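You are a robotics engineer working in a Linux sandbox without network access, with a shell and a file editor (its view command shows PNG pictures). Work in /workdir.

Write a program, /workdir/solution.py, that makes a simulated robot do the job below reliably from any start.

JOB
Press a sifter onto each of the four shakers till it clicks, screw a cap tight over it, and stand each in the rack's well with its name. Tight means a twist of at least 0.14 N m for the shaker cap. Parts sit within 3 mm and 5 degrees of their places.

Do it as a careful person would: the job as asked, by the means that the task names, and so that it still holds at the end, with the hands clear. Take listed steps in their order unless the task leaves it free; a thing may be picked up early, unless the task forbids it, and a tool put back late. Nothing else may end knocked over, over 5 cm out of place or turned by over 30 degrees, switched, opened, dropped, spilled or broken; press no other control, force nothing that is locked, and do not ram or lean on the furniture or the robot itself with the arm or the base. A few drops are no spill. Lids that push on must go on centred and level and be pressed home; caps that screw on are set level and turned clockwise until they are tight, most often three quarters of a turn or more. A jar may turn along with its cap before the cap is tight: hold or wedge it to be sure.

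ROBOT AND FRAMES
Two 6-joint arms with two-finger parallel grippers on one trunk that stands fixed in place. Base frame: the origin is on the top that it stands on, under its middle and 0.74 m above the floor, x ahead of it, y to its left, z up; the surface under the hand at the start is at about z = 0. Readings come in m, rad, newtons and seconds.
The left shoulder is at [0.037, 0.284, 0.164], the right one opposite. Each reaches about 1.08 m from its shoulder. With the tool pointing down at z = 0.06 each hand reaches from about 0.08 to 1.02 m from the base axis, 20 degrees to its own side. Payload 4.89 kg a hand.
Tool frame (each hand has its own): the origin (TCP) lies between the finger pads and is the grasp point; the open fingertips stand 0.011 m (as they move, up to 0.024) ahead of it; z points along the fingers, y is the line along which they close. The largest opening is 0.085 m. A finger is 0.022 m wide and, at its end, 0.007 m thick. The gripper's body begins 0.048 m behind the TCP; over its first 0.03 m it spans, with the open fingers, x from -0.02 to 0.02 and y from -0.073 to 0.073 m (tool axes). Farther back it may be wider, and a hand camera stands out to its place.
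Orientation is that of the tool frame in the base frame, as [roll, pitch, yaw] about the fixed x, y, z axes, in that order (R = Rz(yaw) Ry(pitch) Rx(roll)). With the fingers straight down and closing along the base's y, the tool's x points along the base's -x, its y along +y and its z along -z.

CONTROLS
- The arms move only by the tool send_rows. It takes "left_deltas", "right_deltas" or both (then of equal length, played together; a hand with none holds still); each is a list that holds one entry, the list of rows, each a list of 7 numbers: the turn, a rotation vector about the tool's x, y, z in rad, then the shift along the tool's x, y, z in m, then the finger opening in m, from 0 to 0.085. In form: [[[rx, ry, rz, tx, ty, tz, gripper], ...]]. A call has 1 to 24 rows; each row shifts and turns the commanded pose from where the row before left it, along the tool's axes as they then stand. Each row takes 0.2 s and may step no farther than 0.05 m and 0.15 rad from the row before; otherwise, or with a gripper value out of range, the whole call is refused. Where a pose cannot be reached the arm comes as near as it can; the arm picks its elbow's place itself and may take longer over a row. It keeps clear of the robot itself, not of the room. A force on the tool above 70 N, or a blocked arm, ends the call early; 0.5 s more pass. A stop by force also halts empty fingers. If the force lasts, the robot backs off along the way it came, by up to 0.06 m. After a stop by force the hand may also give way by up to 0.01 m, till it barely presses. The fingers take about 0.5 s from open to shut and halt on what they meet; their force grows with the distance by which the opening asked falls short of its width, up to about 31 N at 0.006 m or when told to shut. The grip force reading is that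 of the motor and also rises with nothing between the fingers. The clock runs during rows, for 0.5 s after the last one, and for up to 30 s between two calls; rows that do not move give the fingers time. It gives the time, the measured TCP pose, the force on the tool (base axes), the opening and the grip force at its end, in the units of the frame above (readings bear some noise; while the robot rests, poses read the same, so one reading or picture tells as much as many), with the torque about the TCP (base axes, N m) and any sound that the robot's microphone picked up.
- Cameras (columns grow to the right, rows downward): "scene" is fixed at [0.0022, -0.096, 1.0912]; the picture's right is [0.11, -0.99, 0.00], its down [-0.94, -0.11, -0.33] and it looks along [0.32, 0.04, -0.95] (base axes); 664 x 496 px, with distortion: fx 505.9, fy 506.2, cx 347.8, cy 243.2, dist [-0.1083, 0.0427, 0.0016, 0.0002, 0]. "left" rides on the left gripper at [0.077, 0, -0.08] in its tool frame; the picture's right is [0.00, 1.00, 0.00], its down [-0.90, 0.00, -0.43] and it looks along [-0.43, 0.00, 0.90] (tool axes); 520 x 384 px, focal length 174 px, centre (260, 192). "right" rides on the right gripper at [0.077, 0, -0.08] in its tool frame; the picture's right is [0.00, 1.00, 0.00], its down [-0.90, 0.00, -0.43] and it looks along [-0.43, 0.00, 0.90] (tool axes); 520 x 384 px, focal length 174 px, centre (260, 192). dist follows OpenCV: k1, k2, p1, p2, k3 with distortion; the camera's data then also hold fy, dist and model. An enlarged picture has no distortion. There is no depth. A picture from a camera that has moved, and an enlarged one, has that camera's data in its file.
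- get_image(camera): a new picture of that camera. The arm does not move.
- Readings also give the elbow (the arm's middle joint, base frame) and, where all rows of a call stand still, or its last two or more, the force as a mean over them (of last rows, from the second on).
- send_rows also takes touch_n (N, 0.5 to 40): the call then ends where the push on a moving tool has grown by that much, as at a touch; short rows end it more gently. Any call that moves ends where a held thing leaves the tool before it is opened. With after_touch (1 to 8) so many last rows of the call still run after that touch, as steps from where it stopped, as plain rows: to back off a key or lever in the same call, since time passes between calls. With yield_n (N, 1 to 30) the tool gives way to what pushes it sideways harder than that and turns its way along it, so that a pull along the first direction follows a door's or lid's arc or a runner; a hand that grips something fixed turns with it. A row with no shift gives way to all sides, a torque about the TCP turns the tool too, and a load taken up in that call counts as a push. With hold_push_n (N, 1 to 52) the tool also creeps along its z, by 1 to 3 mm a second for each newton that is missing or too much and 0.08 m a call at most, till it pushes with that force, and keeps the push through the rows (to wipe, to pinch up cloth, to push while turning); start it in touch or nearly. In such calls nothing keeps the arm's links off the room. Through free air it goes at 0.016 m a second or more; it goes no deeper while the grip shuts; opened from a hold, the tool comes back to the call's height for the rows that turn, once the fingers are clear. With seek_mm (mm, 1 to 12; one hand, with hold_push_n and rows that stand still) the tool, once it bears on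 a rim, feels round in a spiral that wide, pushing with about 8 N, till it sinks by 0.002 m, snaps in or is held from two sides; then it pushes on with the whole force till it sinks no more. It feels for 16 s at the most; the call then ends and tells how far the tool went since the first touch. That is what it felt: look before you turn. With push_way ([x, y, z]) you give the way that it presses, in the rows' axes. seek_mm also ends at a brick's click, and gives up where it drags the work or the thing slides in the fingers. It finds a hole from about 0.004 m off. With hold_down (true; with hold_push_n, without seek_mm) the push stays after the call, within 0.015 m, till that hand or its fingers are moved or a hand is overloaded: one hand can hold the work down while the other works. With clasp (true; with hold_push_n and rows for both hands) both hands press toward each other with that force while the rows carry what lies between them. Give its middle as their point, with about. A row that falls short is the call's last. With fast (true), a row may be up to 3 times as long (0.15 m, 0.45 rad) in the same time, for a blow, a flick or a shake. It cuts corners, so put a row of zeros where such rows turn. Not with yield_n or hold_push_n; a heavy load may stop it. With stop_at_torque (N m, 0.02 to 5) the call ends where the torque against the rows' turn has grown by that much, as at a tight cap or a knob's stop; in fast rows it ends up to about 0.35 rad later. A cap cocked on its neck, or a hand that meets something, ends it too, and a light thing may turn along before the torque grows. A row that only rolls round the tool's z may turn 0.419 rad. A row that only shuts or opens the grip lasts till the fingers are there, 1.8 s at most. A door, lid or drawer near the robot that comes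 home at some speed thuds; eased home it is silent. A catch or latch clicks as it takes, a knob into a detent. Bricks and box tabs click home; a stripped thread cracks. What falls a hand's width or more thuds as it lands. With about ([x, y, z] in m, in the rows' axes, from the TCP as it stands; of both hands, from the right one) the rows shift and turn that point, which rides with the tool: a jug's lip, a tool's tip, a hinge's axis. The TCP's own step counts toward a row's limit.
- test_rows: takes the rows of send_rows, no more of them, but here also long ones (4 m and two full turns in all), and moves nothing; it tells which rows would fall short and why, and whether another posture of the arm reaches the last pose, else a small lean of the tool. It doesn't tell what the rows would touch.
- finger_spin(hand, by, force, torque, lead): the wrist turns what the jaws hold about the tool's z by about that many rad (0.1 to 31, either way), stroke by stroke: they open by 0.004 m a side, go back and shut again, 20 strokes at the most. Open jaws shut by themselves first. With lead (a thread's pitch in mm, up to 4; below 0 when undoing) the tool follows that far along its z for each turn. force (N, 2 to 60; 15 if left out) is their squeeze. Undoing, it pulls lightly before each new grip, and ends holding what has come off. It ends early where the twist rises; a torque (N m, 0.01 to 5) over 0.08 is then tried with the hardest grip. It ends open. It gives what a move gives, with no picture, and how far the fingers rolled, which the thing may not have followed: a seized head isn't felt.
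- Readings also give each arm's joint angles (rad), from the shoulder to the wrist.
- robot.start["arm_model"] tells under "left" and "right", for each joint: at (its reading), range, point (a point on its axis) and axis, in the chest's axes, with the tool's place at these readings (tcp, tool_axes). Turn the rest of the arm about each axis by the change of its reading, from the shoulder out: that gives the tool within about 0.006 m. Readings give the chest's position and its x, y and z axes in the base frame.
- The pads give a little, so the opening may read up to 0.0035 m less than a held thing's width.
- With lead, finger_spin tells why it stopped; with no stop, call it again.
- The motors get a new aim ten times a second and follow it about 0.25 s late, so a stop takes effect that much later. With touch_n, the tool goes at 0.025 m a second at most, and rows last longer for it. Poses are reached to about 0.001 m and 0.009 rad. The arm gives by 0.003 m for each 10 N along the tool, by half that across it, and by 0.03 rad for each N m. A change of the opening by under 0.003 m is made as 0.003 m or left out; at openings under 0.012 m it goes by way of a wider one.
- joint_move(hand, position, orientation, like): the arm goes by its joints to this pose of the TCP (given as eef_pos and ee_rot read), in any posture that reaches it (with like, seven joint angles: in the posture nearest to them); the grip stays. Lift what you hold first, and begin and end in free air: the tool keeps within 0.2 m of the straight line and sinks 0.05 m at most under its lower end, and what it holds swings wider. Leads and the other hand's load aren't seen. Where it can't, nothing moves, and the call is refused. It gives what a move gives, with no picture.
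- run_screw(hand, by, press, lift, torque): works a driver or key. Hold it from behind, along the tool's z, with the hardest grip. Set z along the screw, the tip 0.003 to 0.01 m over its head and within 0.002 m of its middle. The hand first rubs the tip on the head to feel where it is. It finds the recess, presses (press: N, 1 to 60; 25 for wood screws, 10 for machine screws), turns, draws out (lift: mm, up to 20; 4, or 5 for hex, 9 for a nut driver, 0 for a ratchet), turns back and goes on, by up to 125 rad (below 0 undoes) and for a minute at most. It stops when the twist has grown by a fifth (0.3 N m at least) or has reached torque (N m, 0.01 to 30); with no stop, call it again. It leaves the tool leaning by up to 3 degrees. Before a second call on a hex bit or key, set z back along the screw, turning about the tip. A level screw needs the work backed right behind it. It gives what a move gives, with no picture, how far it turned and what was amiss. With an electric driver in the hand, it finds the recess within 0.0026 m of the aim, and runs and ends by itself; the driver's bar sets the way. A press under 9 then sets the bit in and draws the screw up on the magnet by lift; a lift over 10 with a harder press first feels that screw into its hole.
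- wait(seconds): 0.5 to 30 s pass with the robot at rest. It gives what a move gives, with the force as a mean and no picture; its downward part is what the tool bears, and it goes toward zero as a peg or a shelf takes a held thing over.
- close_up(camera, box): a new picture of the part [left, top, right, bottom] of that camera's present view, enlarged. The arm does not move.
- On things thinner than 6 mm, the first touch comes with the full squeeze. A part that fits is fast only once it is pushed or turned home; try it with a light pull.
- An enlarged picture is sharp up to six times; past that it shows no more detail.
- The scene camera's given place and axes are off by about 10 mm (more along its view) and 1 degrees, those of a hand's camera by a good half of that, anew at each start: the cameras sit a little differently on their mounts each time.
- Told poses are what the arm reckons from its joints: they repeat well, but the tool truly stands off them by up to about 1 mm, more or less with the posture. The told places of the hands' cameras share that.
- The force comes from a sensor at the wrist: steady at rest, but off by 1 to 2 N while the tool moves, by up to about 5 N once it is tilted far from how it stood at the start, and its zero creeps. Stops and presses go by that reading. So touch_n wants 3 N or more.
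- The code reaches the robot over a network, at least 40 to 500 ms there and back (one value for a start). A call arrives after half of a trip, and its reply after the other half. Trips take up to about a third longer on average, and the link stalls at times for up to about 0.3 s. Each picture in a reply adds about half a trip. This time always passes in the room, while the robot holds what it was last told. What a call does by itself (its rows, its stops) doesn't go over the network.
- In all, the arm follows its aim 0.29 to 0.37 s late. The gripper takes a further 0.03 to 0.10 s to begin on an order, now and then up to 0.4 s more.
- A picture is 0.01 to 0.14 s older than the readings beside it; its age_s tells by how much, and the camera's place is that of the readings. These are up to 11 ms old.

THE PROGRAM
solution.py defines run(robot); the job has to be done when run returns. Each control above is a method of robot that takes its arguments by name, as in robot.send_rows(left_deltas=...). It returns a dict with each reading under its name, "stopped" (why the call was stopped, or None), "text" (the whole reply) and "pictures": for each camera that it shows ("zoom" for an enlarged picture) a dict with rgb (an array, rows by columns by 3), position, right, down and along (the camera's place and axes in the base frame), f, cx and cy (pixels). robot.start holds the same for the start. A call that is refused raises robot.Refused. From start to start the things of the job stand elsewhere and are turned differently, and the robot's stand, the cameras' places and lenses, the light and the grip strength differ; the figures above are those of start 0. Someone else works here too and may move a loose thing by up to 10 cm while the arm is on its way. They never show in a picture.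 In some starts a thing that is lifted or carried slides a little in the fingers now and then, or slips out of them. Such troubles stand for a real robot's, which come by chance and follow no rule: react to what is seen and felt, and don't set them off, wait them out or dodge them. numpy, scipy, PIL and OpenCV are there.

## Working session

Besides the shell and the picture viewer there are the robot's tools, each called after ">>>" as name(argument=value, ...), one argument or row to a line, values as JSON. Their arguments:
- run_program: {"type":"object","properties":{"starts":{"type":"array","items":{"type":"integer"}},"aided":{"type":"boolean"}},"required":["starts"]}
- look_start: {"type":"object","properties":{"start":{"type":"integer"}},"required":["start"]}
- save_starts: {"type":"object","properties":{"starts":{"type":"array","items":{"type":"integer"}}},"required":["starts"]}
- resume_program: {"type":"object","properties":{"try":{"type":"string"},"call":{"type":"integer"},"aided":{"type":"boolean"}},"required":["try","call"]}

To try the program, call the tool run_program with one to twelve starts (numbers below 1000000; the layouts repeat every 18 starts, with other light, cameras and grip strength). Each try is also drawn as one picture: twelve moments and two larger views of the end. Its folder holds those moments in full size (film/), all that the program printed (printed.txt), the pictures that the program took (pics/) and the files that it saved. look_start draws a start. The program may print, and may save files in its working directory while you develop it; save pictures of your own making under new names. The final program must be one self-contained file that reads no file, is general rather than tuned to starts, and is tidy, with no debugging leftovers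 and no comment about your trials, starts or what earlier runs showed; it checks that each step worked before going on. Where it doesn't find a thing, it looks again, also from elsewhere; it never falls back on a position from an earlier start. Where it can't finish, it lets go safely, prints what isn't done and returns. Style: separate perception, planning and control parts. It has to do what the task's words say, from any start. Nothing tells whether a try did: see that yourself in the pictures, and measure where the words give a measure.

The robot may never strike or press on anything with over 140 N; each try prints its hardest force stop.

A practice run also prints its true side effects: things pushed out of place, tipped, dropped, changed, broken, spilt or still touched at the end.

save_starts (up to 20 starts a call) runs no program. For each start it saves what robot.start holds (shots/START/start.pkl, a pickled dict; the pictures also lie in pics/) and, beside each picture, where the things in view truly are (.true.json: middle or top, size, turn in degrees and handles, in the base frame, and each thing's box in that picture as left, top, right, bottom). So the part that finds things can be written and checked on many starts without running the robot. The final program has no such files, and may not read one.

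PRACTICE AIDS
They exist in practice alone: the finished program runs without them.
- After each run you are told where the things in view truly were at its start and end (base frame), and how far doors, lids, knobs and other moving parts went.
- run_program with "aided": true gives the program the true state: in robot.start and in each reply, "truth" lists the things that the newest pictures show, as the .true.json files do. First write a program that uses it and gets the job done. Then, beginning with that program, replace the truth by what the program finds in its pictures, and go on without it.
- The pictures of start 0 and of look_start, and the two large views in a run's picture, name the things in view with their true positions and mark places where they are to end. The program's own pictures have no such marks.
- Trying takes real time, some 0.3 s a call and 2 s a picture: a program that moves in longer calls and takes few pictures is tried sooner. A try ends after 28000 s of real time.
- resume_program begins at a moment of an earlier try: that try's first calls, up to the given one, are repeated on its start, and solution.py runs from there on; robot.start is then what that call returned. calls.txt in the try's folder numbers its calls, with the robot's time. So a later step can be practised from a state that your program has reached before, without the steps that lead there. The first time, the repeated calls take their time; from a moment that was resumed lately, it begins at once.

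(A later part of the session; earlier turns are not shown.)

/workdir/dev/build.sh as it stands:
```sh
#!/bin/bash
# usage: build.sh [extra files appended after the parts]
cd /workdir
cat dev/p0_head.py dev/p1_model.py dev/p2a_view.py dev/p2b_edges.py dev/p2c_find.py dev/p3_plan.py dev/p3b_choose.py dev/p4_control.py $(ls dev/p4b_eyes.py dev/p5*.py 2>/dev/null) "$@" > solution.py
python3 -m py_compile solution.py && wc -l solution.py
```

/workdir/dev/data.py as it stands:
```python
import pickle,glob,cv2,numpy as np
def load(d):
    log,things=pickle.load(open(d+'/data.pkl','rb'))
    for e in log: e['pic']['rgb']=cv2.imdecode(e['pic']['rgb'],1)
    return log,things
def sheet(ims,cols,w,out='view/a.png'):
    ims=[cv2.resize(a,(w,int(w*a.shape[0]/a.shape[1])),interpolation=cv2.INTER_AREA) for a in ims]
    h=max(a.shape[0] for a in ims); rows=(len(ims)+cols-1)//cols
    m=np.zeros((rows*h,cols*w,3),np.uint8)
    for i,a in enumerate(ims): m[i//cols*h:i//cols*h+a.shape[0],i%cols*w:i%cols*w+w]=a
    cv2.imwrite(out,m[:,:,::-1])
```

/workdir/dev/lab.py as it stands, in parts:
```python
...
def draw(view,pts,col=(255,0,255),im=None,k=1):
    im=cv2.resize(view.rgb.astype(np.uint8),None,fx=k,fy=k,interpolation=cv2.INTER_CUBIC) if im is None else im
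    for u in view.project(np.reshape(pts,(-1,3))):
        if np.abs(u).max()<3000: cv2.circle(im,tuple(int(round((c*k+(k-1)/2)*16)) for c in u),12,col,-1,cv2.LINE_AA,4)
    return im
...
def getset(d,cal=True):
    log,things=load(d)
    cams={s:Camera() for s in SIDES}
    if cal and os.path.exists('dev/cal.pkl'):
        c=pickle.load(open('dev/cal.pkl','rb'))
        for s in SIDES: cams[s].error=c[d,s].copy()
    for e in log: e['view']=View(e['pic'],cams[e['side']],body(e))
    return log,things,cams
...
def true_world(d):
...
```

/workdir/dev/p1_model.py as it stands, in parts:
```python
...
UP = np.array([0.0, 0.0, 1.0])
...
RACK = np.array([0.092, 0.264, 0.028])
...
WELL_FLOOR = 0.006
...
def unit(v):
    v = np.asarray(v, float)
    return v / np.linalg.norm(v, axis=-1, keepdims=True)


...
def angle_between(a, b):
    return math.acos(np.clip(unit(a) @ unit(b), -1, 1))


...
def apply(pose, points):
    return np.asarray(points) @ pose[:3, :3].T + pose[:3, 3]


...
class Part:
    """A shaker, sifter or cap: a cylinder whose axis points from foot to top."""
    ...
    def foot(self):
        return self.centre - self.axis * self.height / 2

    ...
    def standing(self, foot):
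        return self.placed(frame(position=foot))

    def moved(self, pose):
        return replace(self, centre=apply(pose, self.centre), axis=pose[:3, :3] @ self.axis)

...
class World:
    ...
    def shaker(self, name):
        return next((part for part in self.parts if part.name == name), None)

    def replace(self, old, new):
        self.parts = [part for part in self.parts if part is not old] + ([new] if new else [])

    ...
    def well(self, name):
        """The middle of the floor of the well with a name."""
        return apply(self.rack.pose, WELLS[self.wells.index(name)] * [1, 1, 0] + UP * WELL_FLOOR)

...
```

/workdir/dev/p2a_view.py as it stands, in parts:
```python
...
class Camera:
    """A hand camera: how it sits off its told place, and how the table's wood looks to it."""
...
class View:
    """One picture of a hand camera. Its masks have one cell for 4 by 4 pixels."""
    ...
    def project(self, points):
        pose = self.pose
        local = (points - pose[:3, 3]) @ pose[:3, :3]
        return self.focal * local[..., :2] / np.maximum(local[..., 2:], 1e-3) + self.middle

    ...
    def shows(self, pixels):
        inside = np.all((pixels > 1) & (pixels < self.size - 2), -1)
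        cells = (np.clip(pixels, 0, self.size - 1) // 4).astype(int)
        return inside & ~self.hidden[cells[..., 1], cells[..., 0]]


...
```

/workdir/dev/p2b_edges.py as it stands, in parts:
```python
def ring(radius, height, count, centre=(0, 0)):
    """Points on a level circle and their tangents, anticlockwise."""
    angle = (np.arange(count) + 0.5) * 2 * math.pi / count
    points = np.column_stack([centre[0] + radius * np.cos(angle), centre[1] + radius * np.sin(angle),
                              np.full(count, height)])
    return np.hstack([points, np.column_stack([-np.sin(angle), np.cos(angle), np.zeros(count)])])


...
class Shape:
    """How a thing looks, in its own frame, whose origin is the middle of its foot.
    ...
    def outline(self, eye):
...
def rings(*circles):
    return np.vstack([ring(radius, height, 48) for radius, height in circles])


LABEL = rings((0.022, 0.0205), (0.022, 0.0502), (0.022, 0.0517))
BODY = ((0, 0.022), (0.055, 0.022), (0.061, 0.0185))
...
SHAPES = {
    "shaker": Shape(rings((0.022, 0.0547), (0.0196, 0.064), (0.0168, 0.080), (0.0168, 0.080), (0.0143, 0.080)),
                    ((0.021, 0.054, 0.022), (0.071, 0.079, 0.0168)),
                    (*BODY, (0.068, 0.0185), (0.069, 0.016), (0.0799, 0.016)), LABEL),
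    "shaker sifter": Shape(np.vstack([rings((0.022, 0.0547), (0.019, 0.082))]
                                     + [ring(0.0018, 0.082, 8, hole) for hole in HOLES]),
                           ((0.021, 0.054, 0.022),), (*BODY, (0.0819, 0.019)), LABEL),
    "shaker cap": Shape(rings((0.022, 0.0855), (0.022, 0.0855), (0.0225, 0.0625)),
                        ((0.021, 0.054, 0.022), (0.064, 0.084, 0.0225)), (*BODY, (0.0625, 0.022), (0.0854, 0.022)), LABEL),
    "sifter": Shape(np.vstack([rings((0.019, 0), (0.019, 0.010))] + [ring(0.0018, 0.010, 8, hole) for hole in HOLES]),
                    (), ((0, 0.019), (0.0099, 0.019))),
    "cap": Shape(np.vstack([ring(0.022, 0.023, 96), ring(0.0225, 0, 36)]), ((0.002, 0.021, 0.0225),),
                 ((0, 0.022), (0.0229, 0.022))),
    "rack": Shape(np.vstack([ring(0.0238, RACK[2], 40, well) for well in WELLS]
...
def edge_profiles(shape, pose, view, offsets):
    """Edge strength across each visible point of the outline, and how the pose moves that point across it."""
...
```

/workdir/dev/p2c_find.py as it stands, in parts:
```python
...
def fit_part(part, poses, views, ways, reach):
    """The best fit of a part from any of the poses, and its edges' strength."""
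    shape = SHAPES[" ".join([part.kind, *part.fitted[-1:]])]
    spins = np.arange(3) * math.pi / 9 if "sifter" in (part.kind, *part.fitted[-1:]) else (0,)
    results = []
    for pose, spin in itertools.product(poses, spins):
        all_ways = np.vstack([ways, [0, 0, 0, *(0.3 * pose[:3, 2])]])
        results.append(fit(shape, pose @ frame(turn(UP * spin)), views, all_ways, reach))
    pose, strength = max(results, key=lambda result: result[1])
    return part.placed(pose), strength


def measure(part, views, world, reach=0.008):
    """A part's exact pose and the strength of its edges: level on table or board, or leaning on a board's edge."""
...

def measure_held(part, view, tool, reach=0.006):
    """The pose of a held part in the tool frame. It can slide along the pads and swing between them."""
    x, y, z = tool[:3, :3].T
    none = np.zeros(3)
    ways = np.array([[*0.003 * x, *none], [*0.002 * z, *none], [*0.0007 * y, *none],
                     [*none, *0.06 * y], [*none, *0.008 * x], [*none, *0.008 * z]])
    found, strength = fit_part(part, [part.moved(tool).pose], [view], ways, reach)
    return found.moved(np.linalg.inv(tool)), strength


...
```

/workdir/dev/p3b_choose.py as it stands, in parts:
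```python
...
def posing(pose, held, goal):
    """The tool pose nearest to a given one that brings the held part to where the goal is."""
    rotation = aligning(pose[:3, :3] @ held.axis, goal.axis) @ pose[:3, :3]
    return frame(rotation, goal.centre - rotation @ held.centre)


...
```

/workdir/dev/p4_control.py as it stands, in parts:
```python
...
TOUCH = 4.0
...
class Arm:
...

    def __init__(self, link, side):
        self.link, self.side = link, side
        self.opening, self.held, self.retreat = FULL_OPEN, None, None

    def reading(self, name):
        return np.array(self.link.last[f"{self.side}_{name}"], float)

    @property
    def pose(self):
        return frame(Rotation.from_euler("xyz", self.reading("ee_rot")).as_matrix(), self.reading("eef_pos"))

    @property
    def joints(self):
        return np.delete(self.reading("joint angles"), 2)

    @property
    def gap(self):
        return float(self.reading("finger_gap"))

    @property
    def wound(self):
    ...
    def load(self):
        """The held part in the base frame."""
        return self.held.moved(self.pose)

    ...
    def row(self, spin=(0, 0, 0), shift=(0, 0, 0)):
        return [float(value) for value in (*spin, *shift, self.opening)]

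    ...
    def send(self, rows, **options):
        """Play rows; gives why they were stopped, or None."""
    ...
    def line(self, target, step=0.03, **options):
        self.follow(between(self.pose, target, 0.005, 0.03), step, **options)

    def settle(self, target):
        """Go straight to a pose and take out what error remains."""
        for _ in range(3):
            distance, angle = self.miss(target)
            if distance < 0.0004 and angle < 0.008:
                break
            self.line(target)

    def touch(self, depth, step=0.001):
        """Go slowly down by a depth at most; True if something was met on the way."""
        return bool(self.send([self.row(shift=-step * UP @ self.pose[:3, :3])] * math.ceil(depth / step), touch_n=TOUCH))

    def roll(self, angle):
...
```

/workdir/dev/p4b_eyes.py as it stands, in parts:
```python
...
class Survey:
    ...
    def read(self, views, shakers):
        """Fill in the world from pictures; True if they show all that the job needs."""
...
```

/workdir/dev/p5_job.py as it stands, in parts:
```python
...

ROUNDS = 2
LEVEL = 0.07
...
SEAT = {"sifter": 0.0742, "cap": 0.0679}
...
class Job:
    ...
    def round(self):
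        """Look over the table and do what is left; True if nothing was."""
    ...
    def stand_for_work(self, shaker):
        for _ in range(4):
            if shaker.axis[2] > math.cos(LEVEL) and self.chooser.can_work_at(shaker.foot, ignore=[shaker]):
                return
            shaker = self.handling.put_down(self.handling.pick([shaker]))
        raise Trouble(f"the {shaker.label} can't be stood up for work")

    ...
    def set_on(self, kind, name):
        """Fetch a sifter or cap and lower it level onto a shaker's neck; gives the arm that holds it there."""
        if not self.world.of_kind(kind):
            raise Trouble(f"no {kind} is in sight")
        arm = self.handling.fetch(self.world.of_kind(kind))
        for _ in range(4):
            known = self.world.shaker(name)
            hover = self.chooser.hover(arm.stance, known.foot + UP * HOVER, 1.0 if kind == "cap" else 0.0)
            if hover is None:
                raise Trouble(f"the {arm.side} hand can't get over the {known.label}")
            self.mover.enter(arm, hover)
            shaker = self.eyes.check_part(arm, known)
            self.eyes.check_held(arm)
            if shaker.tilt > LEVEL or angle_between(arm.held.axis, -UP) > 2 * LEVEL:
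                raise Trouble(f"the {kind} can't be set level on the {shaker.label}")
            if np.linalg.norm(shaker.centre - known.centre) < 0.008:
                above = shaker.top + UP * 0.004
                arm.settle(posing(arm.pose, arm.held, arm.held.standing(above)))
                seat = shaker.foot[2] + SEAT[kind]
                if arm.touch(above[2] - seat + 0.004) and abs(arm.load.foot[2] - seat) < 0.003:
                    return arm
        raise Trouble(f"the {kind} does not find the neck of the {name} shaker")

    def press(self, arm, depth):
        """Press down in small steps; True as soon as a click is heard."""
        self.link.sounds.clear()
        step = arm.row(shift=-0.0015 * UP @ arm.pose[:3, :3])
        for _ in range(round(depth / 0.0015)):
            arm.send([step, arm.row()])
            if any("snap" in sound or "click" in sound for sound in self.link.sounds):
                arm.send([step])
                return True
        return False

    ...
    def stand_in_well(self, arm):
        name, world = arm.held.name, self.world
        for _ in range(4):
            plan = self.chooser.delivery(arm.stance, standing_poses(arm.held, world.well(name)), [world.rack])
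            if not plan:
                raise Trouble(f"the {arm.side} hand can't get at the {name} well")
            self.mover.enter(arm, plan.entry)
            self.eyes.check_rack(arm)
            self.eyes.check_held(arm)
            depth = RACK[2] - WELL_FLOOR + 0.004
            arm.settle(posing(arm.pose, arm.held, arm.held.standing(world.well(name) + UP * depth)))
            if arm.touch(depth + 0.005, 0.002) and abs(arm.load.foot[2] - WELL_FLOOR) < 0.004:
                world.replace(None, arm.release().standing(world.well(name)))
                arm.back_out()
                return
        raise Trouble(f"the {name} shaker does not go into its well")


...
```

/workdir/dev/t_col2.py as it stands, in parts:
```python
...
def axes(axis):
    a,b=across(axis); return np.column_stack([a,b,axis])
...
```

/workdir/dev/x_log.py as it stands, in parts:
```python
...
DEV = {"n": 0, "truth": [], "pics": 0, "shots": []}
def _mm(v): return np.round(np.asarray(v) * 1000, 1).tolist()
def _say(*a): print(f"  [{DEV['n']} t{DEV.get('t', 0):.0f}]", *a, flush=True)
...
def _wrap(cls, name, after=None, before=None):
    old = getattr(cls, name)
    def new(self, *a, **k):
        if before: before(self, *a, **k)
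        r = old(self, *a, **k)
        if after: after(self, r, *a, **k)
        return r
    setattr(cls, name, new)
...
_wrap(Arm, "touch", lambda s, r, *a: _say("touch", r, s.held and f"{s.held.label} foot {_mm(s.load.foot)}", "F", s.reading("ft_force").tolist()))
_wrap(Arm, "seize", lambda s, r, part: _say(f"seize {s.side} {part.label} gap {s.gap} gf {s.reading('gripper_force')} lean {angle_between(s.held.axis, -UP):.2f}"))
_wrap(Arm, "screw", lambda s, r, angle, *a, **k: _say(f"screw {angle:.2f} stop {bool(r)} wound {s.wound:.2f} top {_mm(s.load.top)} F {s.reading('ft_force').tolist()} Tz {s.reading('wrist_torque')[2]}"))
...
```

>>> run_program(
  starts=[3],
  aided=true,
)

```text
start 3: the program ran to its end; ended at 407 s after 245 calls; force stops 0; side effects: none; picture: runs/014_start3/film.png
truly, at the start (base frame, m): shaker rack middle [0.35, 0.04, 0.014], turned -90.0 degrees; salt shaker middle [0.468, -0.314, 0.05], turned 46.0 degrees; pepper shaker middle [0.427, 0.324, 0.05], turned 101.0 degrees; garlic shaker middle [0.28, -0.427, 0.05], turned -64.0 degrees; cayenne shaker middle [0.181, 0.249, 0.04], turned 173.0 degrees; sifter middle [0.233, 0.001, 0.005], turned 18.0 degrees; shaker cap middle [0.379, -0.179, 0.022], turned -118.0 degrees; sifter middle [0.462, 0.105, 0.005], turned -89.0 degrees; shaker cap middle [0.506, 0.415, 0.022], turned -41.0 degrees; sifter middle [0.447, -0.074, 0.005], turned -108.0 degrees; shaker cap middle [0.247, -0.286, 0.022], turned 56.0 degrees; sifter middle [0.256, 0.49, 0.015], turned -174.0 degrees; shaker cap middle [0.313, 0.515, 0.017], turned 82.0 degrees; leaflet middle [0.607, 0.071, 0.133], turned -87.0 degrees; green board middle [0.369, -0.278, 0.005], turned -70.0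 degrees; green board middle [0.348, 0.353, 0.005], turned -109.0 degrees
truly, at the end (base frame, m): shaker rack middle [0.35, 0.04, 0.014], turned -90.0 degrees; salt shaker middle [0.468, -0.314, 0.05], turned 46.0 degrees; pepper shaker middle [0.182, -0.077, 0.04], turned 41.0 degrees; garlic shaker middle [0.28, -0.427, 0.05], turned -64.0 degrees; cayenne shaker middle [0.181, 0.249, 0.04], turned 173.0 degrees; sifter middle [0.182, -0.077, 0.077], turned 4.0 degrees; shaker cap middle [0.379, -0.179, 0.022], turned -118.0 degrees; sifter middle [0.462, 0.105, 0.005], turned -89.0 degrees; shaker cap middle [0.506, 0.415, 0.022], turned -41.0 degrees; sifter middle [0.447, -0.074, 0.005], turned -108.0 degrees; shaker cap middle [0.247, -0.286, 0.022], turned 56.0 degrees; sifter middle [0.256, 0.49, 0.015], turned -174.0 degrees; shaker cap middle [0.225, 0.015, 0.012], turned -26.0 degrees; green board middle [0.348, 0.353, 0.005], turned -109.0 degrees; green board middle [0.369, -0.278, 0.005], turned -70.0 degrees; leaflet middle [0.607, 0.071, 0.133], turned -87.0 degrees
) pep(0.181,-0.077) cap(0.506,0.415) cap(0.379,-0.180) cap(0.247,-0.287) sif(0.462,0.105) sif(0.447,-0.074) sif(0.256,0.490) cpu 50
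  [192 t312] held cap s0.63 at [-0.8, -0.3, 14.6] moved [0.4, -0.1, -0.2] lean [2.3, 0.3] err [0.7, -1.5, -2.2] tilt 0.6/2
  [195 t321] touch True cap foot [225.2, 14.9, -0.8] F [0.4, 0.7, 1.1]
  [197 t324] == assemble pepper shaker
  [197 t324] == start_cap pepper
  [199 t332] sees cap s0.59 [225.4, 16.3, 11.5] shift 1.3 err [-0.6, 0.3, -0.5] tilt 0.0/0
  [205 t344] seize left cap gap 0.0439 gf 34.5 lean 0.00
  [207 t345] held cap s0.61 at [-0.8, -0.1, 15.0] moved [-1.0, -0.1, 0.8] lean [1.2, -0.0] err [0.1, -0.3, -0.9] tilt 1.2/0
  [210 t353] sees pepper shaker s0.51 [181.9, -77.0, 40.0] shift 0.5 err [-0.1, 0.0, -0.0] tilt 0.0/0
  [211 t353] held cap s0.67 at [-1.3, -0.3, 15.7] moved [-0.5, -0.2, 0.8] lean [1.7, -0.0] err [0.6, 1.5, -1.1] tilt 0.5/1
  [215 t360] touch True cap foot [181.9, -76.5, 80.2] F [0.0, 0.6, 0.0]
  [217 t361] sees pepper shaker s0.53 [181.8, -77.1, 40.0] shift 0.1 err [-0.2, -0.1, -0.0] tilt 0.0/0
  [218 t361] held cap s0.68 at [-1.4, -0.3, 16.1] moved [-0.1, 0.0, 0.4] lean [1.8, -0.0] err [-0.4, 0.8, -2.0] tilt 0.2/2
  [220 t365] touch True cap foot [182.2, -77.9, 80.9] F [0.0, 0.2, 0.9]
  [223 t368] sees pepper shaker s0.53 [181.8, -77.2, 40.0] shift 0.1 err [-0.2, -0.2, -0.0] tilt 0.0/0
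  [224 t368] held cap s0.67 at [-1.8, -0.2, 16.1] moved [-0.3, 0.1, 0.0] lean [1.9, -0.0] err [0.1, 1.5, -2.0] tilt 0.4/2
  [227 t373] touch True cap foot [182.3, -77.2, 80.7] F [0.2, 0.5, 0.8]
  [229 t375] sees pepper shaker s0.53 [182.1, -77.0, 40.0] shift 0.4 err [0.1, -0.0, 0.0] tilt 0.0/0
  [230 t375] held cap s0.69 at [-1.6, -0.4, 16.1] moved [0.1, -0.2, -0.1] lean [2.0, -0.0] err [-0.3, 1.2, -1.6] tilt 0.3/2
  [234 t381] touch True cap foot [182.6, -76.5, 80.6] F [-0.4, 0.9, 0.9]
Looking again: the cap does not find the neck of the pepper shaker.
  [239 t391] held cap s0.64 at [-1.7, -0.2, 16.0] moved [-0.1, 0.2, -0.1] lean [2.2, 0.0] err [0.6, -1.1, -1.9] tilt 0.7/2
  [242 t400] touch True cap foot [225.2, 14.4, -0.9] F [-0.1, 0.9, 0.8]
Not done: the salt shaker: its sifter is not on, its cap is not on, its cap is not tight.
Not done: the pepper shaker: its cap is not on, its cap is not tight.
Not done: the garlic shaker: its sifter is not on, its cap is not on, its cap is not tight.
Not done: the cayenne shaker: its sifter is not on, its cap is not on, its cap is not tight.
  [245 t407] end pics 84 cpu 59
```

```bash
cd /workdir && cut -c1-330 runs/014_start3/printed.txt | head -60
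```

```text
  [0 t0] == round
  [52 t85] cal [0.0, 6.0, -13.7] [-0.08, 0.08, 0.04] misfit 0.2 13
  [52 t85] cal [-1.4, -1.8, 6.6] [0.31, -0.18, -0.1] misfit 0.2 13
  [52 t85] survey True 16 boards 2 table 0.73 0.68 cay(0.181,0.249) gar(0.279,-0.428) sal(0.468,-0.315) pep(0.427,0.324) cap(0.506,0.415) cap(0.379,-0.180) cap(0.313,0.515) cap(0.247,-0.287) sif(0.462,0.105) sif(0.447,-0.074) sif(0.256,0.490) sif(0.233,0.001) cpu 15
  [52 t85] == assemble pepper shaker
  [55 t102] sees pepper shaker s0.48 [427.1, 323.6, 50.0] shift 0.5 err [0.1, -0.4, 0.0] tilt 0.0/0
  [61 t112] seize left pepper shaker gap 0.0439 gf 34.2 lean 0.00
  [64 t118] held pepper shaker s0.45 at [0.3, -0.1, 14.2] moved [0.2, -0.1, 0.2] lean [-0.9, -0.1] err [-0.5, -0.2, -0.3] tilt 0.8/1
  [67 t126] touch True pepper shaker foot [181.1, -75.6, 0.0] F [0.4, 0.4, 0.5]
  [69 t129] == press_sifter pepper
  [71 t132] sees sifter s0.71 [232.8, 1.5, 5.0] shift 0.7 err [-0.2, 0.5, -0.0] tilt 0.0/0
  [77 t143] seize left sifter gap 0.0377 gf 34.6 lean 0.00
  [79 t145] held sifter s0.49 at [0.0, -0.2, 18.9] moved [0.2, -0.2, 0.1] lean [-0.7, -0.0] err [-0.4, -0.1, -0.2] tilt 1.0/0
  [81 t146] sees pepper shaker s0.53 [181.1, -76.2, 40.0] shift 1.7 err [0.1, -0.2, 0.0] tilt 0.0/0
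  [82 t146] held sifter s0.43 at [-0.1, -0.2, 18.7] moved [-0.1, -0.0, -0.2] lean [-0.8, -0.0] err [-0.1, -0.6, 0.5] tilt 0.0/1
  [86 t154] touch True sifter foot [181.0, -77.0, 73.7] F [0.1, 1.4, 1.6]
  [91 t159] ! heard: snap
  [92 t160] press True F [-2.1, 3.4, 18.6] tcp 95.9
  [94 t164] == start_cap pepper
  [96 t171] sees cap s0.60 [313.5, 514.9, 16.9] shift 0.5 err [0.5, -0.1, -0.1] tilt 14.8/16
  [103 t184] seize left cap gap 0.0449 gf 34.9 lean 0.00
  [105 t185] held cap s0.47 at [-0.6, -0.3, 14.3] moved [-0.3, -0.3, 0.7] lean [0.1, 0.1] err [0.5, 0.0, -1.7] tilt 14.7/18
  [107 t190] sees pepper shaker s0.54 [181.7, -77.0, 40.0] shift 1.0 err [-0.3, 0.0, -0.0] tilt 0.0/0
  [108 t190] held cap s0.62 at [-1.1, -0.7, 14.7] moved [-0.6, -0.4, 0.3] lean [-0.3, 0.1] err [-0.3, 1.1, -2.2] tilt 0.4/3
  [111 t196] touch True cap foot [181.5, -76.7, 79.5] F [-0.2, 0.4, 0.9]
  [114 t198] sees pepper shaker s0.54 [181.7, -77.0, 40.0] shift 0.0 err [-0.3, 0.0, 0.0] tilt 0.0/0
  [115 t198] held cap s0.63 at [-0.8, -0.4, 14.5] moved [0.3, 0.4, -0.2] lean [1.1, 0.1] err [0.3, 0.9, -1.9] tilt 1.5/2
  [119 t204] touch True cap foot [181.7, -76.2, 79.5] F [0.4, -0.3, 0.2]
  [121 t206] sees pepper shaker s0.53 [181.8, -77.1, 40.0] shift 0.2 err [-0.2, -0.1, 0.0] tilt 0.0/0
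  [122 t206] held cap s0.62 at [-1.0, -0.3, 14.9] moved [-0.2, 0.1, 0.4] lean [1.6, 0.2] err [0.1, 1.7, -2.1] tilt 0.5/2
  [126 t212] touch True cap foot [181.5, -76.8, 80.0] F [0.3, 1.1, 0.7]
  [129 t215] sees pepper shaker s0.53 [182.0, -77.0, 40.0] shift 0.3 err [0.0, 0.0, 0.0] tilt 0.0/0
  [130 t215] held cap s0.62 at [-1.1, -0.2, 14.8] moved [-0.1, 0.1, -0.2] lean [2.1, 0.3] err [0.4, 1.7, -1.8] tilt 0.6/2
  [134 t221] touch True cap foot [181.9, -77.3, 80.9] F [0.4, 0.7, 0.8]
Looking again: the cap does not find the neck of the pepper shaker.
  [134 t221] == round
  [160 t246] survey False 16 boards 2 table 0.72 0.68 cay(0.181,0.249) gar(0.280,-0.428) sal(0.468,-0.315) pep(0.181,-0.077) cap(0.506,0.415) cap(0.379,-0.180) cap(0.247,-0.287) sif(0.462,0.105) sif(0.447,-0.074) sif(0.256,0.490) sif(0.620,0.327) cpu 35
  [190 t297] survey False 30 boards 2 table 0.73 0.68 cay(0.181,0.249) gar(0.280,-0.428) sal(0.468,-0.315) pep(0.181,-0.077) cap(0.506,0.415) cap(0.379,-0.180) cap(0.247,-0.287) sif(0.462,0.105) sif(0.447,-0.074) sif(0.256,0.490) cpu 50
  [192 t312] held cap s0.63 at [-0.8, -0.3, 14.6] moved [0.4, -0.1, -0.2] lean [2.3, 0.3] err [0.7, -1.5, -2.2] tilt 0.6/2
  [195 t321] touch True cap foot [225.2, 14.9, -0.8] F [0.4, 0.7, 1.1]
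  [197 t324] == assemble pepper shaker
  [197 t324] == start_cap pepper
  [199 t332] sees cap s0.59 [225.4, 16.3, 11.5] shift 1.3 err [-0.6, 0.3, -0.5] tilt 0.0/0
  [205 t344] seize left cap gap 0.0439 gf 34.5 lean 0.00
  [207 t345] held cap s0.61 at [-0.8, -0.1, 15.0] moved [-1.0, -0.1, 0.8] lean [1.2, -0.0] err [0.1, -0.3, -0.9] tilt 1.2/0
  [210 t353] sees pepper shaker s0.51 [181.9, -77.0, 40.0] shift 0.5 err [-0.1, 0.0, -0.0] tilt 0.0/0
  [211 t353] held cap s0.67 at [-1.3, -0.3, 15.7] moved [-0.5, -0.2, 0.8] lean [1.7, -0.0] err [0.6, 1.5, -1.1] tilt 0.5/1
  [215 t360] touch True cap foot [181.9, -76.5, 80.2] F [0.0, 0.6, 0.0]
  [217 t361] sees pepper shaker s0.53 [181.8, -77.1, 40.0] shift 0.1 err [-0.2, -0.1, -0.0] tilt 0.0/0
  [218 t361] held cap s0.68 at [-1.4, -0.3, 16.1] moved [-0.1, 0.0, 0.4] lean [1.8, -0.0] err [-0.4, 0.8, -2.0] tilt 0.2/2
  [220 t365] touch True cap foot [182.2, -77.9, 80.9] F [0.0, 0.2, 0.9]
  [223 t368] sees pepper shaker s0.53 [181.8, -77.2, 40.0] shift 0.1 err [-0.2, -0.2, -0.0] tilt 0.0/0
  [224 t368] held cap s0.67 at [-1.8, -0.2, 16.1] moved [-0.3, 0.1, 0.0] lean [1.9, -0.0] err [0.1, 1.5, -2.0] tilt 0.4/2
  [227 t373] touch True cap foot [182.3, -77.2, 80.7] F [0.2, 0.5, 0.8]
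  [229 t375] sees pepper shaker s0.53 [182.1, -77.0, 40.0] shift 0.4 err [0.1, -0.0, 0.0] tilt 0.0/0
  [230 t375] held cap s0.69 at [-1.6, -0.4, 16.1] moved [0.1, -0.2, -0.1] lean [2.0, -0.0] err [-0.3, 1.2, -1.6] tilt 0.3/2
  [234 t381] touch True cap foot [182.6, -76.5, 80.6] F [-0.4, 0.9, 0.9]
Looking again: the cap does not find the neck of the pepper shaker.
  [239 t391] held cap s0.64 at [-1.7, -0.2, 16.0] moved [-0.1, 0.2, -0.1] lean [2.2, 0.0] err [0.6, -1.1, -1.9] tilt 0.7/2
  [242 t400] touch True cap foot [225.2, 14.4, -0.9] F [-0.1, 0.9, 0.8]
```

```bash
cd /workdir && cat > dev/shots.py <<'EOF'
import sys; sys.path.insert(0,'/workdir/dev')
from lab import *
def shots(d):
    D=pickle.load(open(glob.glob(f'runs/{d}*')[0]+'/shots.pkl','rb')); cams={s:Camera(**c) for s,c in D['cams'].items()}
    out={}
    for e in D['shots']:
        e['held']=e['held'] and Part(**e['held']); e['cam']=cams[e['side']]; out[e['n']]=e
    return out
def view_of(e):
    t=e['told']; pic=dict(right=t[:3,0],down=t[:3,1],along=t[:3,2],position=t[:3,3],f=e['f'],cx=e['mid'][0]+.5,cy=e['mid'][1]+.5,rgb=cv2.imdecode(e['png'],1))
    return View(pic,e['cam'],e['body'].astype(float))
def overlay(v,part,k=2,col=(255,0,255),im=None):
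    shape=SHAPES[" ".join([part.kind,*part.fitted[-1:]])]; pose=part.pose
    pts=apply(pose,shape.outline(apply(np.linalg.inv(pose),v.eye))[:,:3]); pts=pts[v.shows(v.project(pts))]
    return draw(v,pts,col,im,k)
def gamma(v,g=.55):
    v.rgb=255*(v.rgb/255)**g; return v
def save(ims,cols,w=760,name='view/a.png'):
    rows=[np.hstack([cv2.resize(i,(w,int(w*ims[0].shape[0]/ims[0].shape[1])),interpolation=cv2.INTER_AREA) for i in (ims[k:k+cols]+[np.zeros_like(ims[0])]*cols)[:cols]]) for k in range(0,len(ims),cols)]
    cv2.imwrite(name,np.vstack(rows)[...,::-1])
EOF
python3 - <<'EOF'
exec(open('/workdir/dev/shots.py').read())
S=shots('014'); ims=[]
for n in (218,82):
    e=S[n]; v=view_of(e); h,s=measure_held(e['held'],v,e['tool']); gamma(v)
    ims+=[cv2.resize(v.rgb.astype(np.uint8),None,fx=2,fy=2),overlay(v,h.moved(e['tool']))]
save(ims,2)
EOF
```

```text
(no output)
```

View /workdir/view/a.png

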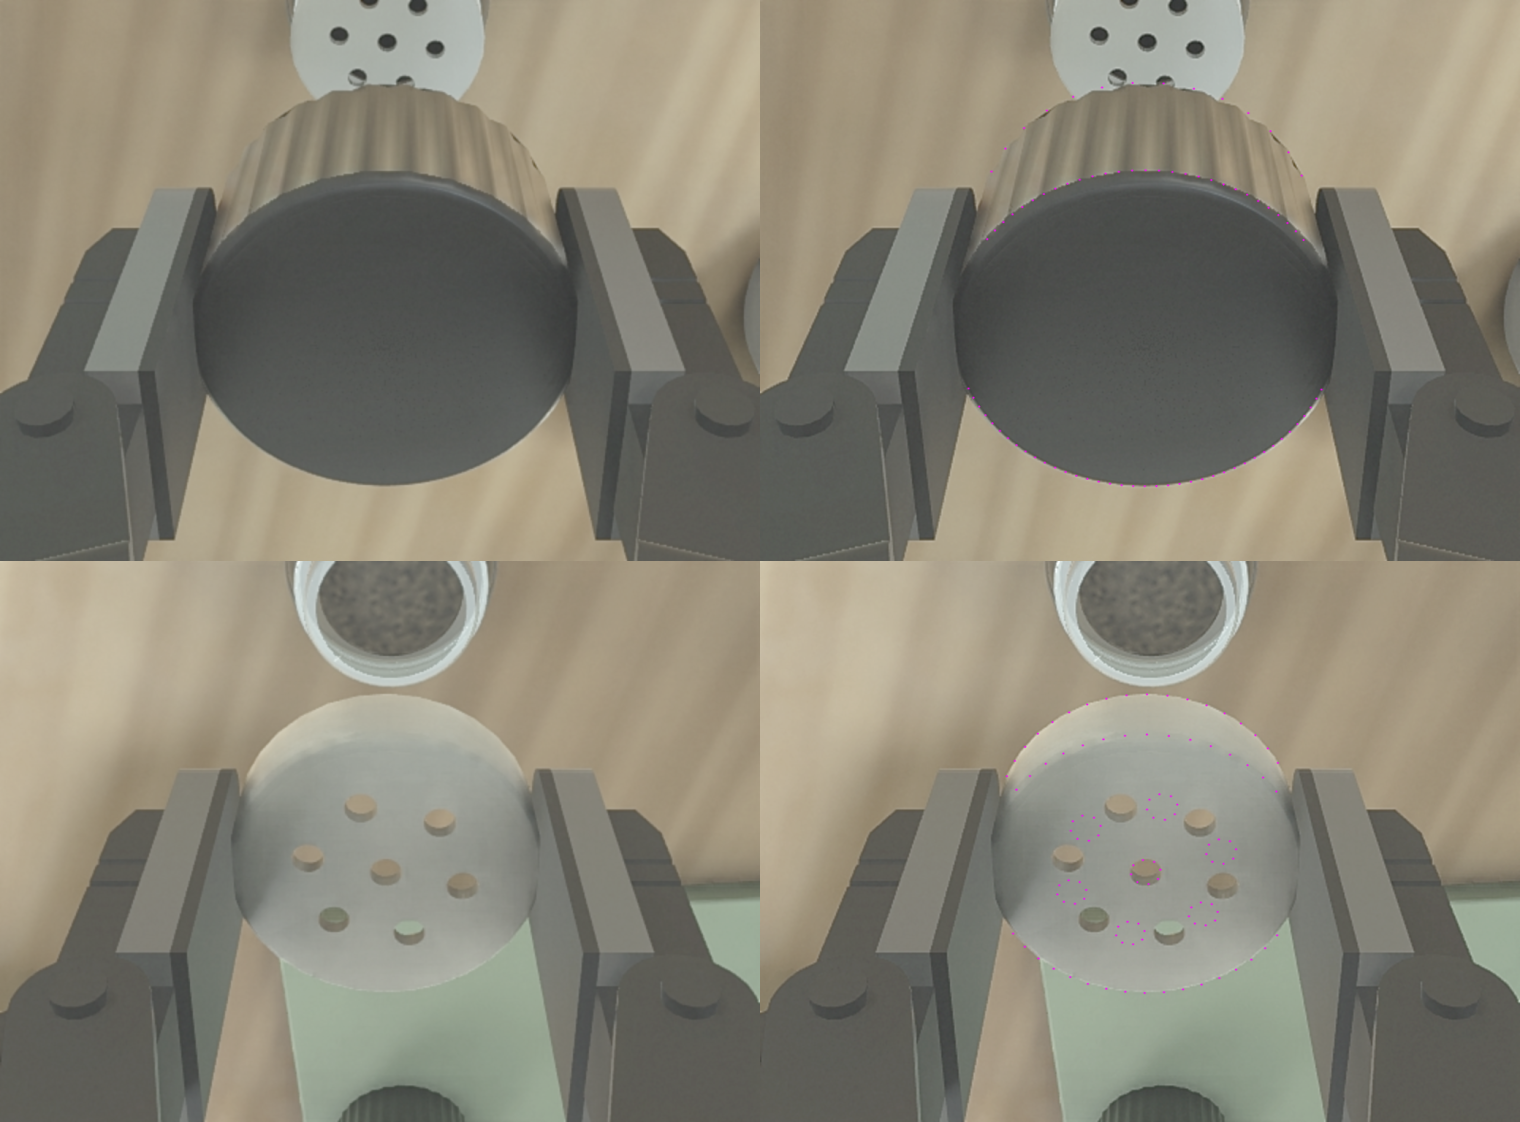

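```bash
cd /workdir && cat > dev/t_capdim.py <<'EOF'
exec(open('/workdir/dev/shots.py').read())
# radial offset of the strongest edge round rings, for level caps with known height
def prof(v,pose,r,h,solid,span=.0016):
    sh=Shape(ring(r,h,72),(),solid); off=np.linspace(-span,span,33)
    lens=v.pose; lines=sh.outline(apply(np.linalg.inv(pose),lens[:3,3])); pts=apply(pose,lines[:,:3])
    keep=v.shows(v.project(pts)); st,mo=edge_profiles(sh,pose,v,off)
    if len(st)!=keep.sum(): return None
    out=unit((pts[keep]-pose[:3,3])*[1,1,0]); return off[st.argmax(1)],st.max(1),np.sum(mo[:,:3]*out,1),mo[:,2],mo[:,:2],np.sum(out*unit((v.eye-pose[:3,3])*[1,1,0]),1)
rows={'top':[],'bot':[]}
sets=[]
for d in DIRS[::2]:
    log,things,cams=getset(d); W=true_world(d)
    for e in log:
        if e['tag'][:2]==('part','shaker cap'):
            p=min(W.parts,key=lambda p:np.linalg.norm(p.centre-e['tag'][2]))
            if p.tilt<.01 and np.linalg.norm(p.centre-e['tag'][2])<.003:
                f,s=measure(p,[e['view']],W,.004); sets.append((e['view'],f.pose))
for name,r,h,solid in (('top',.022,.023,()),('bot',.0222,0,((0,.022),(.0229,.022)))):
    for v,pose in sets:
        o=prof(v,pose,r,h,solid)
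        if o is None: continue
        off,st,mr,mz,mxy,side=o; ang=math.degrees(angle_between(v.eye-pose[:3,3],UP))
        for k in np.flatnonzero(st>.35): rows[name].append((ang,side[k],off[k]/mr[k]*1000))
for name,R in rows.items():
    R=np.array(R)
    for lo,hi in ((0,12),(12,26),(26,60)):
        print(name,lo,hi,[ (lambda m:(f"{np.median(R[m,2]):.2f}" if m.sum()>20 else '-'))((R[:,0]>=lo)&(R[:,0]<hi)&(R[:,1]>a)&(R[:,1]<=b)) for a,b in ((-1.1,-.6),(-.6,-.2),(-.2,.2),(.2,.6),(.6,1.1))])
S=shots('014')
for n in (207,211,218,230):
    e=S[n]; v=view_of(e); h=Part('cap',np.array([0.0002,-.0002,.0142]),-UP); pose=h.moved(e['tool']).pose
    for name,r,hh,solid in (('top',.022,.023,()),('bot',.0222,0,((0,.022),(.0229,.022)))):
        off,st,mr,mz,mxy,side=prof(v,pose,r,hh,solid); val=off/mr*1000
        print(n,name,[ (lambda m:(f"{np.median(val[m]):.2f}" if m.sum()>2 else '-'))((st>.25)&(side>a)&(side<=b)) for a,b in ((-1.1,-.85),(-.85,-.3),(-.3,.3),(.3,.85),(.85,1.1))])
EOF
python3 dev/t_capdim.py
```

```text
top 0 12 ['-0.09', '-0.09', '-0.09', '0.00', '0.00']
top 12 26 ['0.00', '-0.10', '-0.10', '0.00', '0.10']
top 26 60 ['-', '-', '-', '-', '-']
bot 0 12 ['-', '-', '-', '-', '-0.79']
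bot 12 26 ['-', '-', '-0.60', '-0.70', '-0.60']
bot 26 60 ['-', '-', '-', '-', '-']
207 top ['0.40', '0.12', '-', '-0.11', '-0.11']
207 bot ['-', '-', '-', '-0.80', '-0.93']
211 top ['0.13', '0.00', '-', '0.00', '0.00']
211 bot ['-', '-', '-', '-0.56', '-0.86']
218 top ['-0.13', '-0.23', '-', '0.11', '0.11']
218 bot ['-', '-', '-', '-0.61', '-0.75']
230 top ['0.13', '-0.01', '-', '-0.05', '-0.05']
230 bot ['-', '-', '-', '-0.71', '-0.86']
```

```bash
cd /workdir && python3 - <<'EOF'
s=open('dev/p2b_edges.py').read()
s=s.replace('''    "shaker cap": Shape(rings((0.022, 0.0855), (0.022, 0.0855), (0.0225, 0.0625)),
                        ((0.021, 0.054, 0.022), (0.064, 0.084, 0.0225)), (*BODY, (0.0625, 0.022), (0.0854, 0.022)), LABEL),''','''    "shaker cap": Shape(rings((0.02195, 0.0855), (0.02195, 0.0855), (0.0215, 0.0625)),
                        ((0.021, 0.054, 0.022), (0.064, 0.084, 0.022)), (*BODY, (0.0625, 0.0213), (0.0854, 0.0219)), LABEL),''')
s=s.replace('''    "cap": Shape(np.vstack([ring(0.022, 0.023, 96), ring(0.0225, 0, 36)]), ((0.002, 0.021, 0.0225),),
                 ((0, 0.022), (0.0229, 0.022))),''','''    "cap": Shape(np.vstack([ring(0.02195, 0.023, 96), ring(0.0215, 0, 48)]), ((0.002, 0.021, 0.022),),
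                 ((0, 0.0213), (0.0229, 0.0219))),''')
open('dev/p2b_edges.py','w').write(s)
s=open('dev/p2c_find.py').read()
s=s.replace("np.arange(3) * math.pi / 9","np.arange(4) * math.pi / 12")
open('dev/p2c_find.py','w').write(s)
EOF
cat > dev/t_held.py <<'EOF'
exec(open('/workdir/dev/shots.py').read())
S=shots(sys.argv[1])
for n in map(int,sys.argv[2:]):
    e=S[n]; v=view_of(e); h=e['held']; out=f'{n} {h.label}'
    for k in range(3):
        h,s=measure_held(h,v,e['tool']); out+=f" | {(h.centre*1000).round(1)} {math.degrees(h.axis[0]):.1f} s{s:.2f}"
    p=h.moved(e['tool']); name={"sifter": "sifter", "cap": "shaker cap"}.get(p.kind, p.label); t=min((t for t in e['truth'] if t['name']==name),key=lambda t:np.linalg.norm(p.centre-t['centre']))
    print(out,'err',((p.centre-t['centre'])@e['tool'][:3,:3]*1000).round(1),f"tilt {math.degrees(p.tilt):.1f}/{t['tilt']}")
EOF
python3 dev/t_held.py 014 64 79 82 105 108 115 122 130 192 207 211 218 224 230 239
```

```text
64 pepper shaker | [ 0.3 -0.1 14.2] -0.9 s0.45 | [ 0.5 -0.1 14.1] -1.1 s0.46 | [ 0.4 -0.1 14.2] -1.1 s0.45 err [-0.  -0.5  0.3] tilt 0.9/1
79 sifter | [ 0.  -0.2 18.9] -0.7 s0.49 | [ 0.1 -0.2 18.8] -1.0 s0.48 | [ 0.2 -0.2 18.7] -1.1 s0.49 err [ 0.2 -0.4  0.1] tilt 1.3/0
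82 sifter | [-0.1 -0.2 18.7] -0.8 s0.44 | [-0.  -0.2 18.6] -0.9 s0.44 | [-0.  -0.2 18.6] -0.9 s0.44 err [-0.5 -0.3 -0.6] tilt 0.1/1
105 cap | [ 0.5 -0.2 13.2] -0.5 s0.47 | [ 0.7 -0.3 13. ] -0.7 s0.50 | [ 0.7 -0.3 13. ] -0.8 s0.51 err [ 0.6 -0.   0.3] tilt 15.7/18
108 cap | [ 0.3 -0.5 13.3] -0.8 s0.55 | [ 0.5 -0.6 13. ] -1.1 s0.59 | [ 0.6 -0.6 12.9] -1.1 s0.58 err [0.7 0.  0.4] tilt 1.1/3
115 cap | [ 0.5 -0.1 13.2] 0.7 s0.58 | [ 0.8 -0.  12.9] 0.6 s0.63 | [ 0.9  0.  12.8] 0.5 s0.64 err [ 0.9 -0.1  0.2] tilt 1.0/2
122 cap | [ 0.3 -0.2 13.6] 0.7 s0.60 | [ 0.5 -0.1 13.3] 0.5 s0.62 | [ 0.6 -0.1 13.3] 0.4 s0.63 err [-0.1 -0.3  0.5] tilt 0.7/2
130 cap | [ 0.2 -0.1 13.4] 1.0 s0.60 | [ 0.5 -0.1 13. ] 0.6 s0.63 | [ 0.6 -0.1 13. ] 0.6 s0.64 err [ 0.1 -0.7 -0.1] tilt 1.0/2
192 cap | [ 0.3 -0.2 13.5] 1.3 s0.60 | [ 0.7 -0.3 13.1] 0.9 s0.64 | [ 0.8 -0.3 12.9] 0.8 s0.63 err [-0.1 -0.2  0.5] tilt 1.0/2
207 cap | [ 0.  -0.1 14.1] 0.4 s0.64 | [-0.  -0.1 14.1] 0.5 s0.64 | [-0.  -0.2 14.2] 0.5 s0.64 err [ 0.5 -0.1  0.1] tilt 0.6/0
211 cap | [-0.2 -0.3 14.5] 0.6 s0.66 | [-0.  -0.3 14.4] 0.5 s0.67 | [ 0.1 -0.3 14.3] 0.4 s0.68 err [ 0.  -0.9 -0.4] tilt 1.0/1
218 cap | [-0.3 -0.3 15. ] 0.7 s0.67 | [-0.  -0.3 14.6] 0.4 s0.67 | [ 0.  -0.2 14.6] 0.3 s0.68 err [0.5 0.3 0.4] tilt 1.3/2
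224 cap | [-0.6 -0.2 14.9] 0.8 s0.66 | [-0.2 -0.2 14.5] 0.4 s0.68 | [-0.2 -0.2 14.4] 0.3 s0.68 err [ 0.1 -0.4  0.2] tilt 1.3/2
230 cap | [-0.5 -0.3 14.9] 0.9 s0.66 | [-0.1 -0.4 14.4] 0.4 s0.68 | [ 0.  -0.4 14.3] 0.3 s0.67 err [ 0.4 -0.  -0.2] tilt 1.5/2
239 cap | [-0.6 -0.2 14.9] 1.1 s0.61 | [-0.2 -0.2 14.5] 0.8 s0.63 | [-0.1 -0.2 14.3] 0.6 s0.65 err [ 0.3 -0.   0.2] tilt 0.9/2
```

```bash
cd /workdir && python3 - <<'EOF'
s=open('dev/p2c_find.py').read()
s=s.replace('''    found, strength = fit_part(part, [part.moved(tool).pose], [view], ways, reach)
    return found.moved(np.linalg.inv(tool)), strength''','''    found = part.moved(tool)
    for reach in (0.008, 0.002, 0.002):
        found, strength = fit_part(found, [found.pose], [view], ways, reach)
    return found.moved(np.linalg.inv(tool)), strength''').replace("def measure_held(part, view, tool, reach=0.006):","def measure_held(part, view, tool):")
open('dev/p2c_find.py','w').write(s)

s=open('dev/p4_control.py').read()
s=s.replace('''    def touch(self, depth, step=0.001):
        """Go slowly down by a depth at most; True if something was met on the way."""
        return bool(self.send([self.row(shift=-step * UP @ self.pose[:3, :3])] * math.ceil(depth / step), touch_n=TOUCH))
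''','''    def shift(self, shift):
        """A row that shifts the tool along the base axes."""
        return self.row(shift=shift @ self.pose[:3, :3])

    def bring(self, foot):
        """Hold the part upright with its foot exactly at a point."""
        self.line(posing(self.pose, self.held, self.held.standing(foot)))
        for _ in range(4):
            error = foot - self.load.foot
            if np.linalg.norm(error[:2]) < 0.0002:
                break
            self.send([self.shift(error), self.row()])

    def touch(self, depth, step=0.001):
        """Go slowly down by a depth at most; True if something was met on the way."""
        return bool(self.send([self.shift(-step * UP)] * math.ceil(depth / step), touch_n=TOUCH))

    def feel_in(self, mouth, seat, outside):
        """Lower the held part through a mouth till it meets the height of its seat; True if it did.

        Where it lands on the rim instead, the torque tells on which side, and it is set off a little:
        toward that side if it goes outside the rim, away from it if it goes inside.
        """
        for _ in range(6):
            self.bring(mouth + UP * 0.003)
            free = self.wrench
            if not self.touch(mouth[2] - seat + 0.007):
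                return False
            if self.load.foot[2] < seat + 0.003:
                return self.load.foot[2] > seat - 0.003
            self.send([self.shift(-0.0015 * UP), self.row(), self.row()])
            force, torque = self.wrench - free
            torque -= np.cross(self.load.foot - self.pose[:3, 3], force)
            mouth = mouth + (0.0008 if outside else -0.0008) * unit(np.cross(force, torque) * [1, 1, 0] + 1e-9)
            self.send([self.shift(UP * (mouth[2] + 0.005 - self.load.foot[2]))])
        return False
''')
s=s.replace('''    @property
    def wound(self):''','''    @property
    def wrench(self):
        return np.array([self.reading("ft_force"), self.reading("wrist_torque")])

    @property
    def wound(self):''')
open('dev/p4_control.py','w').write(s)

s=open('dev/p5_job.py').read()
s=s.replace('''            if np.linalg.norm(shaker.centre - known.centre) < 0.008:
                above = shaker.top + UP * 0.004
                arm.settle(posing(arm.pose, arm.held, arm.held.standing(above)))
                seat = shaker.foot[2] + SEAT[kind]
                if arm.touch(above[2] - seat + 0.004) and abs(arm.load.foot[2] - seat) < 0.003:
                    return arm
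''','''            if (np.linalg.norm(shaker.centre - known.centre) < 0.008
                    and arm.feel_in(shaker.top, shaker.foot[2] + SEAT[kind], outside=True)):
                return arm
''').replace('''        for _ in range(4):
            known = self.world.shaker(name)''','''        for _ in range(3):
            known = self.world.shaker(name)''')
s=s.replace("step = arm.row(shift=-0.0015 * UP @ arm.pose[:3, :3])","step = arm.shift(-0.0015 * UP)")
s=s.replace('''            depth = RACK[2] - WELL_FLOOR + 0.004
            arm.settle(posing(arm.pose, arm.held, arm.held.standing(world.well(name) + UP * depth)))
            if arm.touch(depth + 0.005, 0.002) and abs(arm.load.foot[2] - WELL_FLOOR) < 0.004:
''','''            if arm.feel_in(world.well(name) + UP * (RACK[2] - WELL_FLOOR), WELL_FLOOR, outside=False):
''').replace('''        for _ in range(4):
            plan = self.chooser.delivery''','''        for _ in range(3):
            plan = self.chooser.delivery''').replace("ROUNDS = 2","ROUNDS = 1")
open('dev/p5_job.py','w').write(s)
s=open('dev/x_log.py').read()
s=s.replace('''_wrap(Arm, "seize"''','''def _bring(s, r, foot): _say("bring", _mm(foot), "left", _mm(s.load.foot - foot), "calls", DEV["n"] - DEV["b"], f"tilt {math.degrees(s.load.tilt):.1f}", "W", s.wrench.tolist())
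_wrap(Arm, "bring", _bring, lambda *a: DEV.update(b=DEV["n"]))
_wrap(Arm, "rest", lambda s, r, *a, **k: None)
_wrap(Arm, "seize"''')
open('dev/x_log.py','w').write(s)
EOF
dev/build.sh dev/x_log.py
```

```text
2215 solution.py
```

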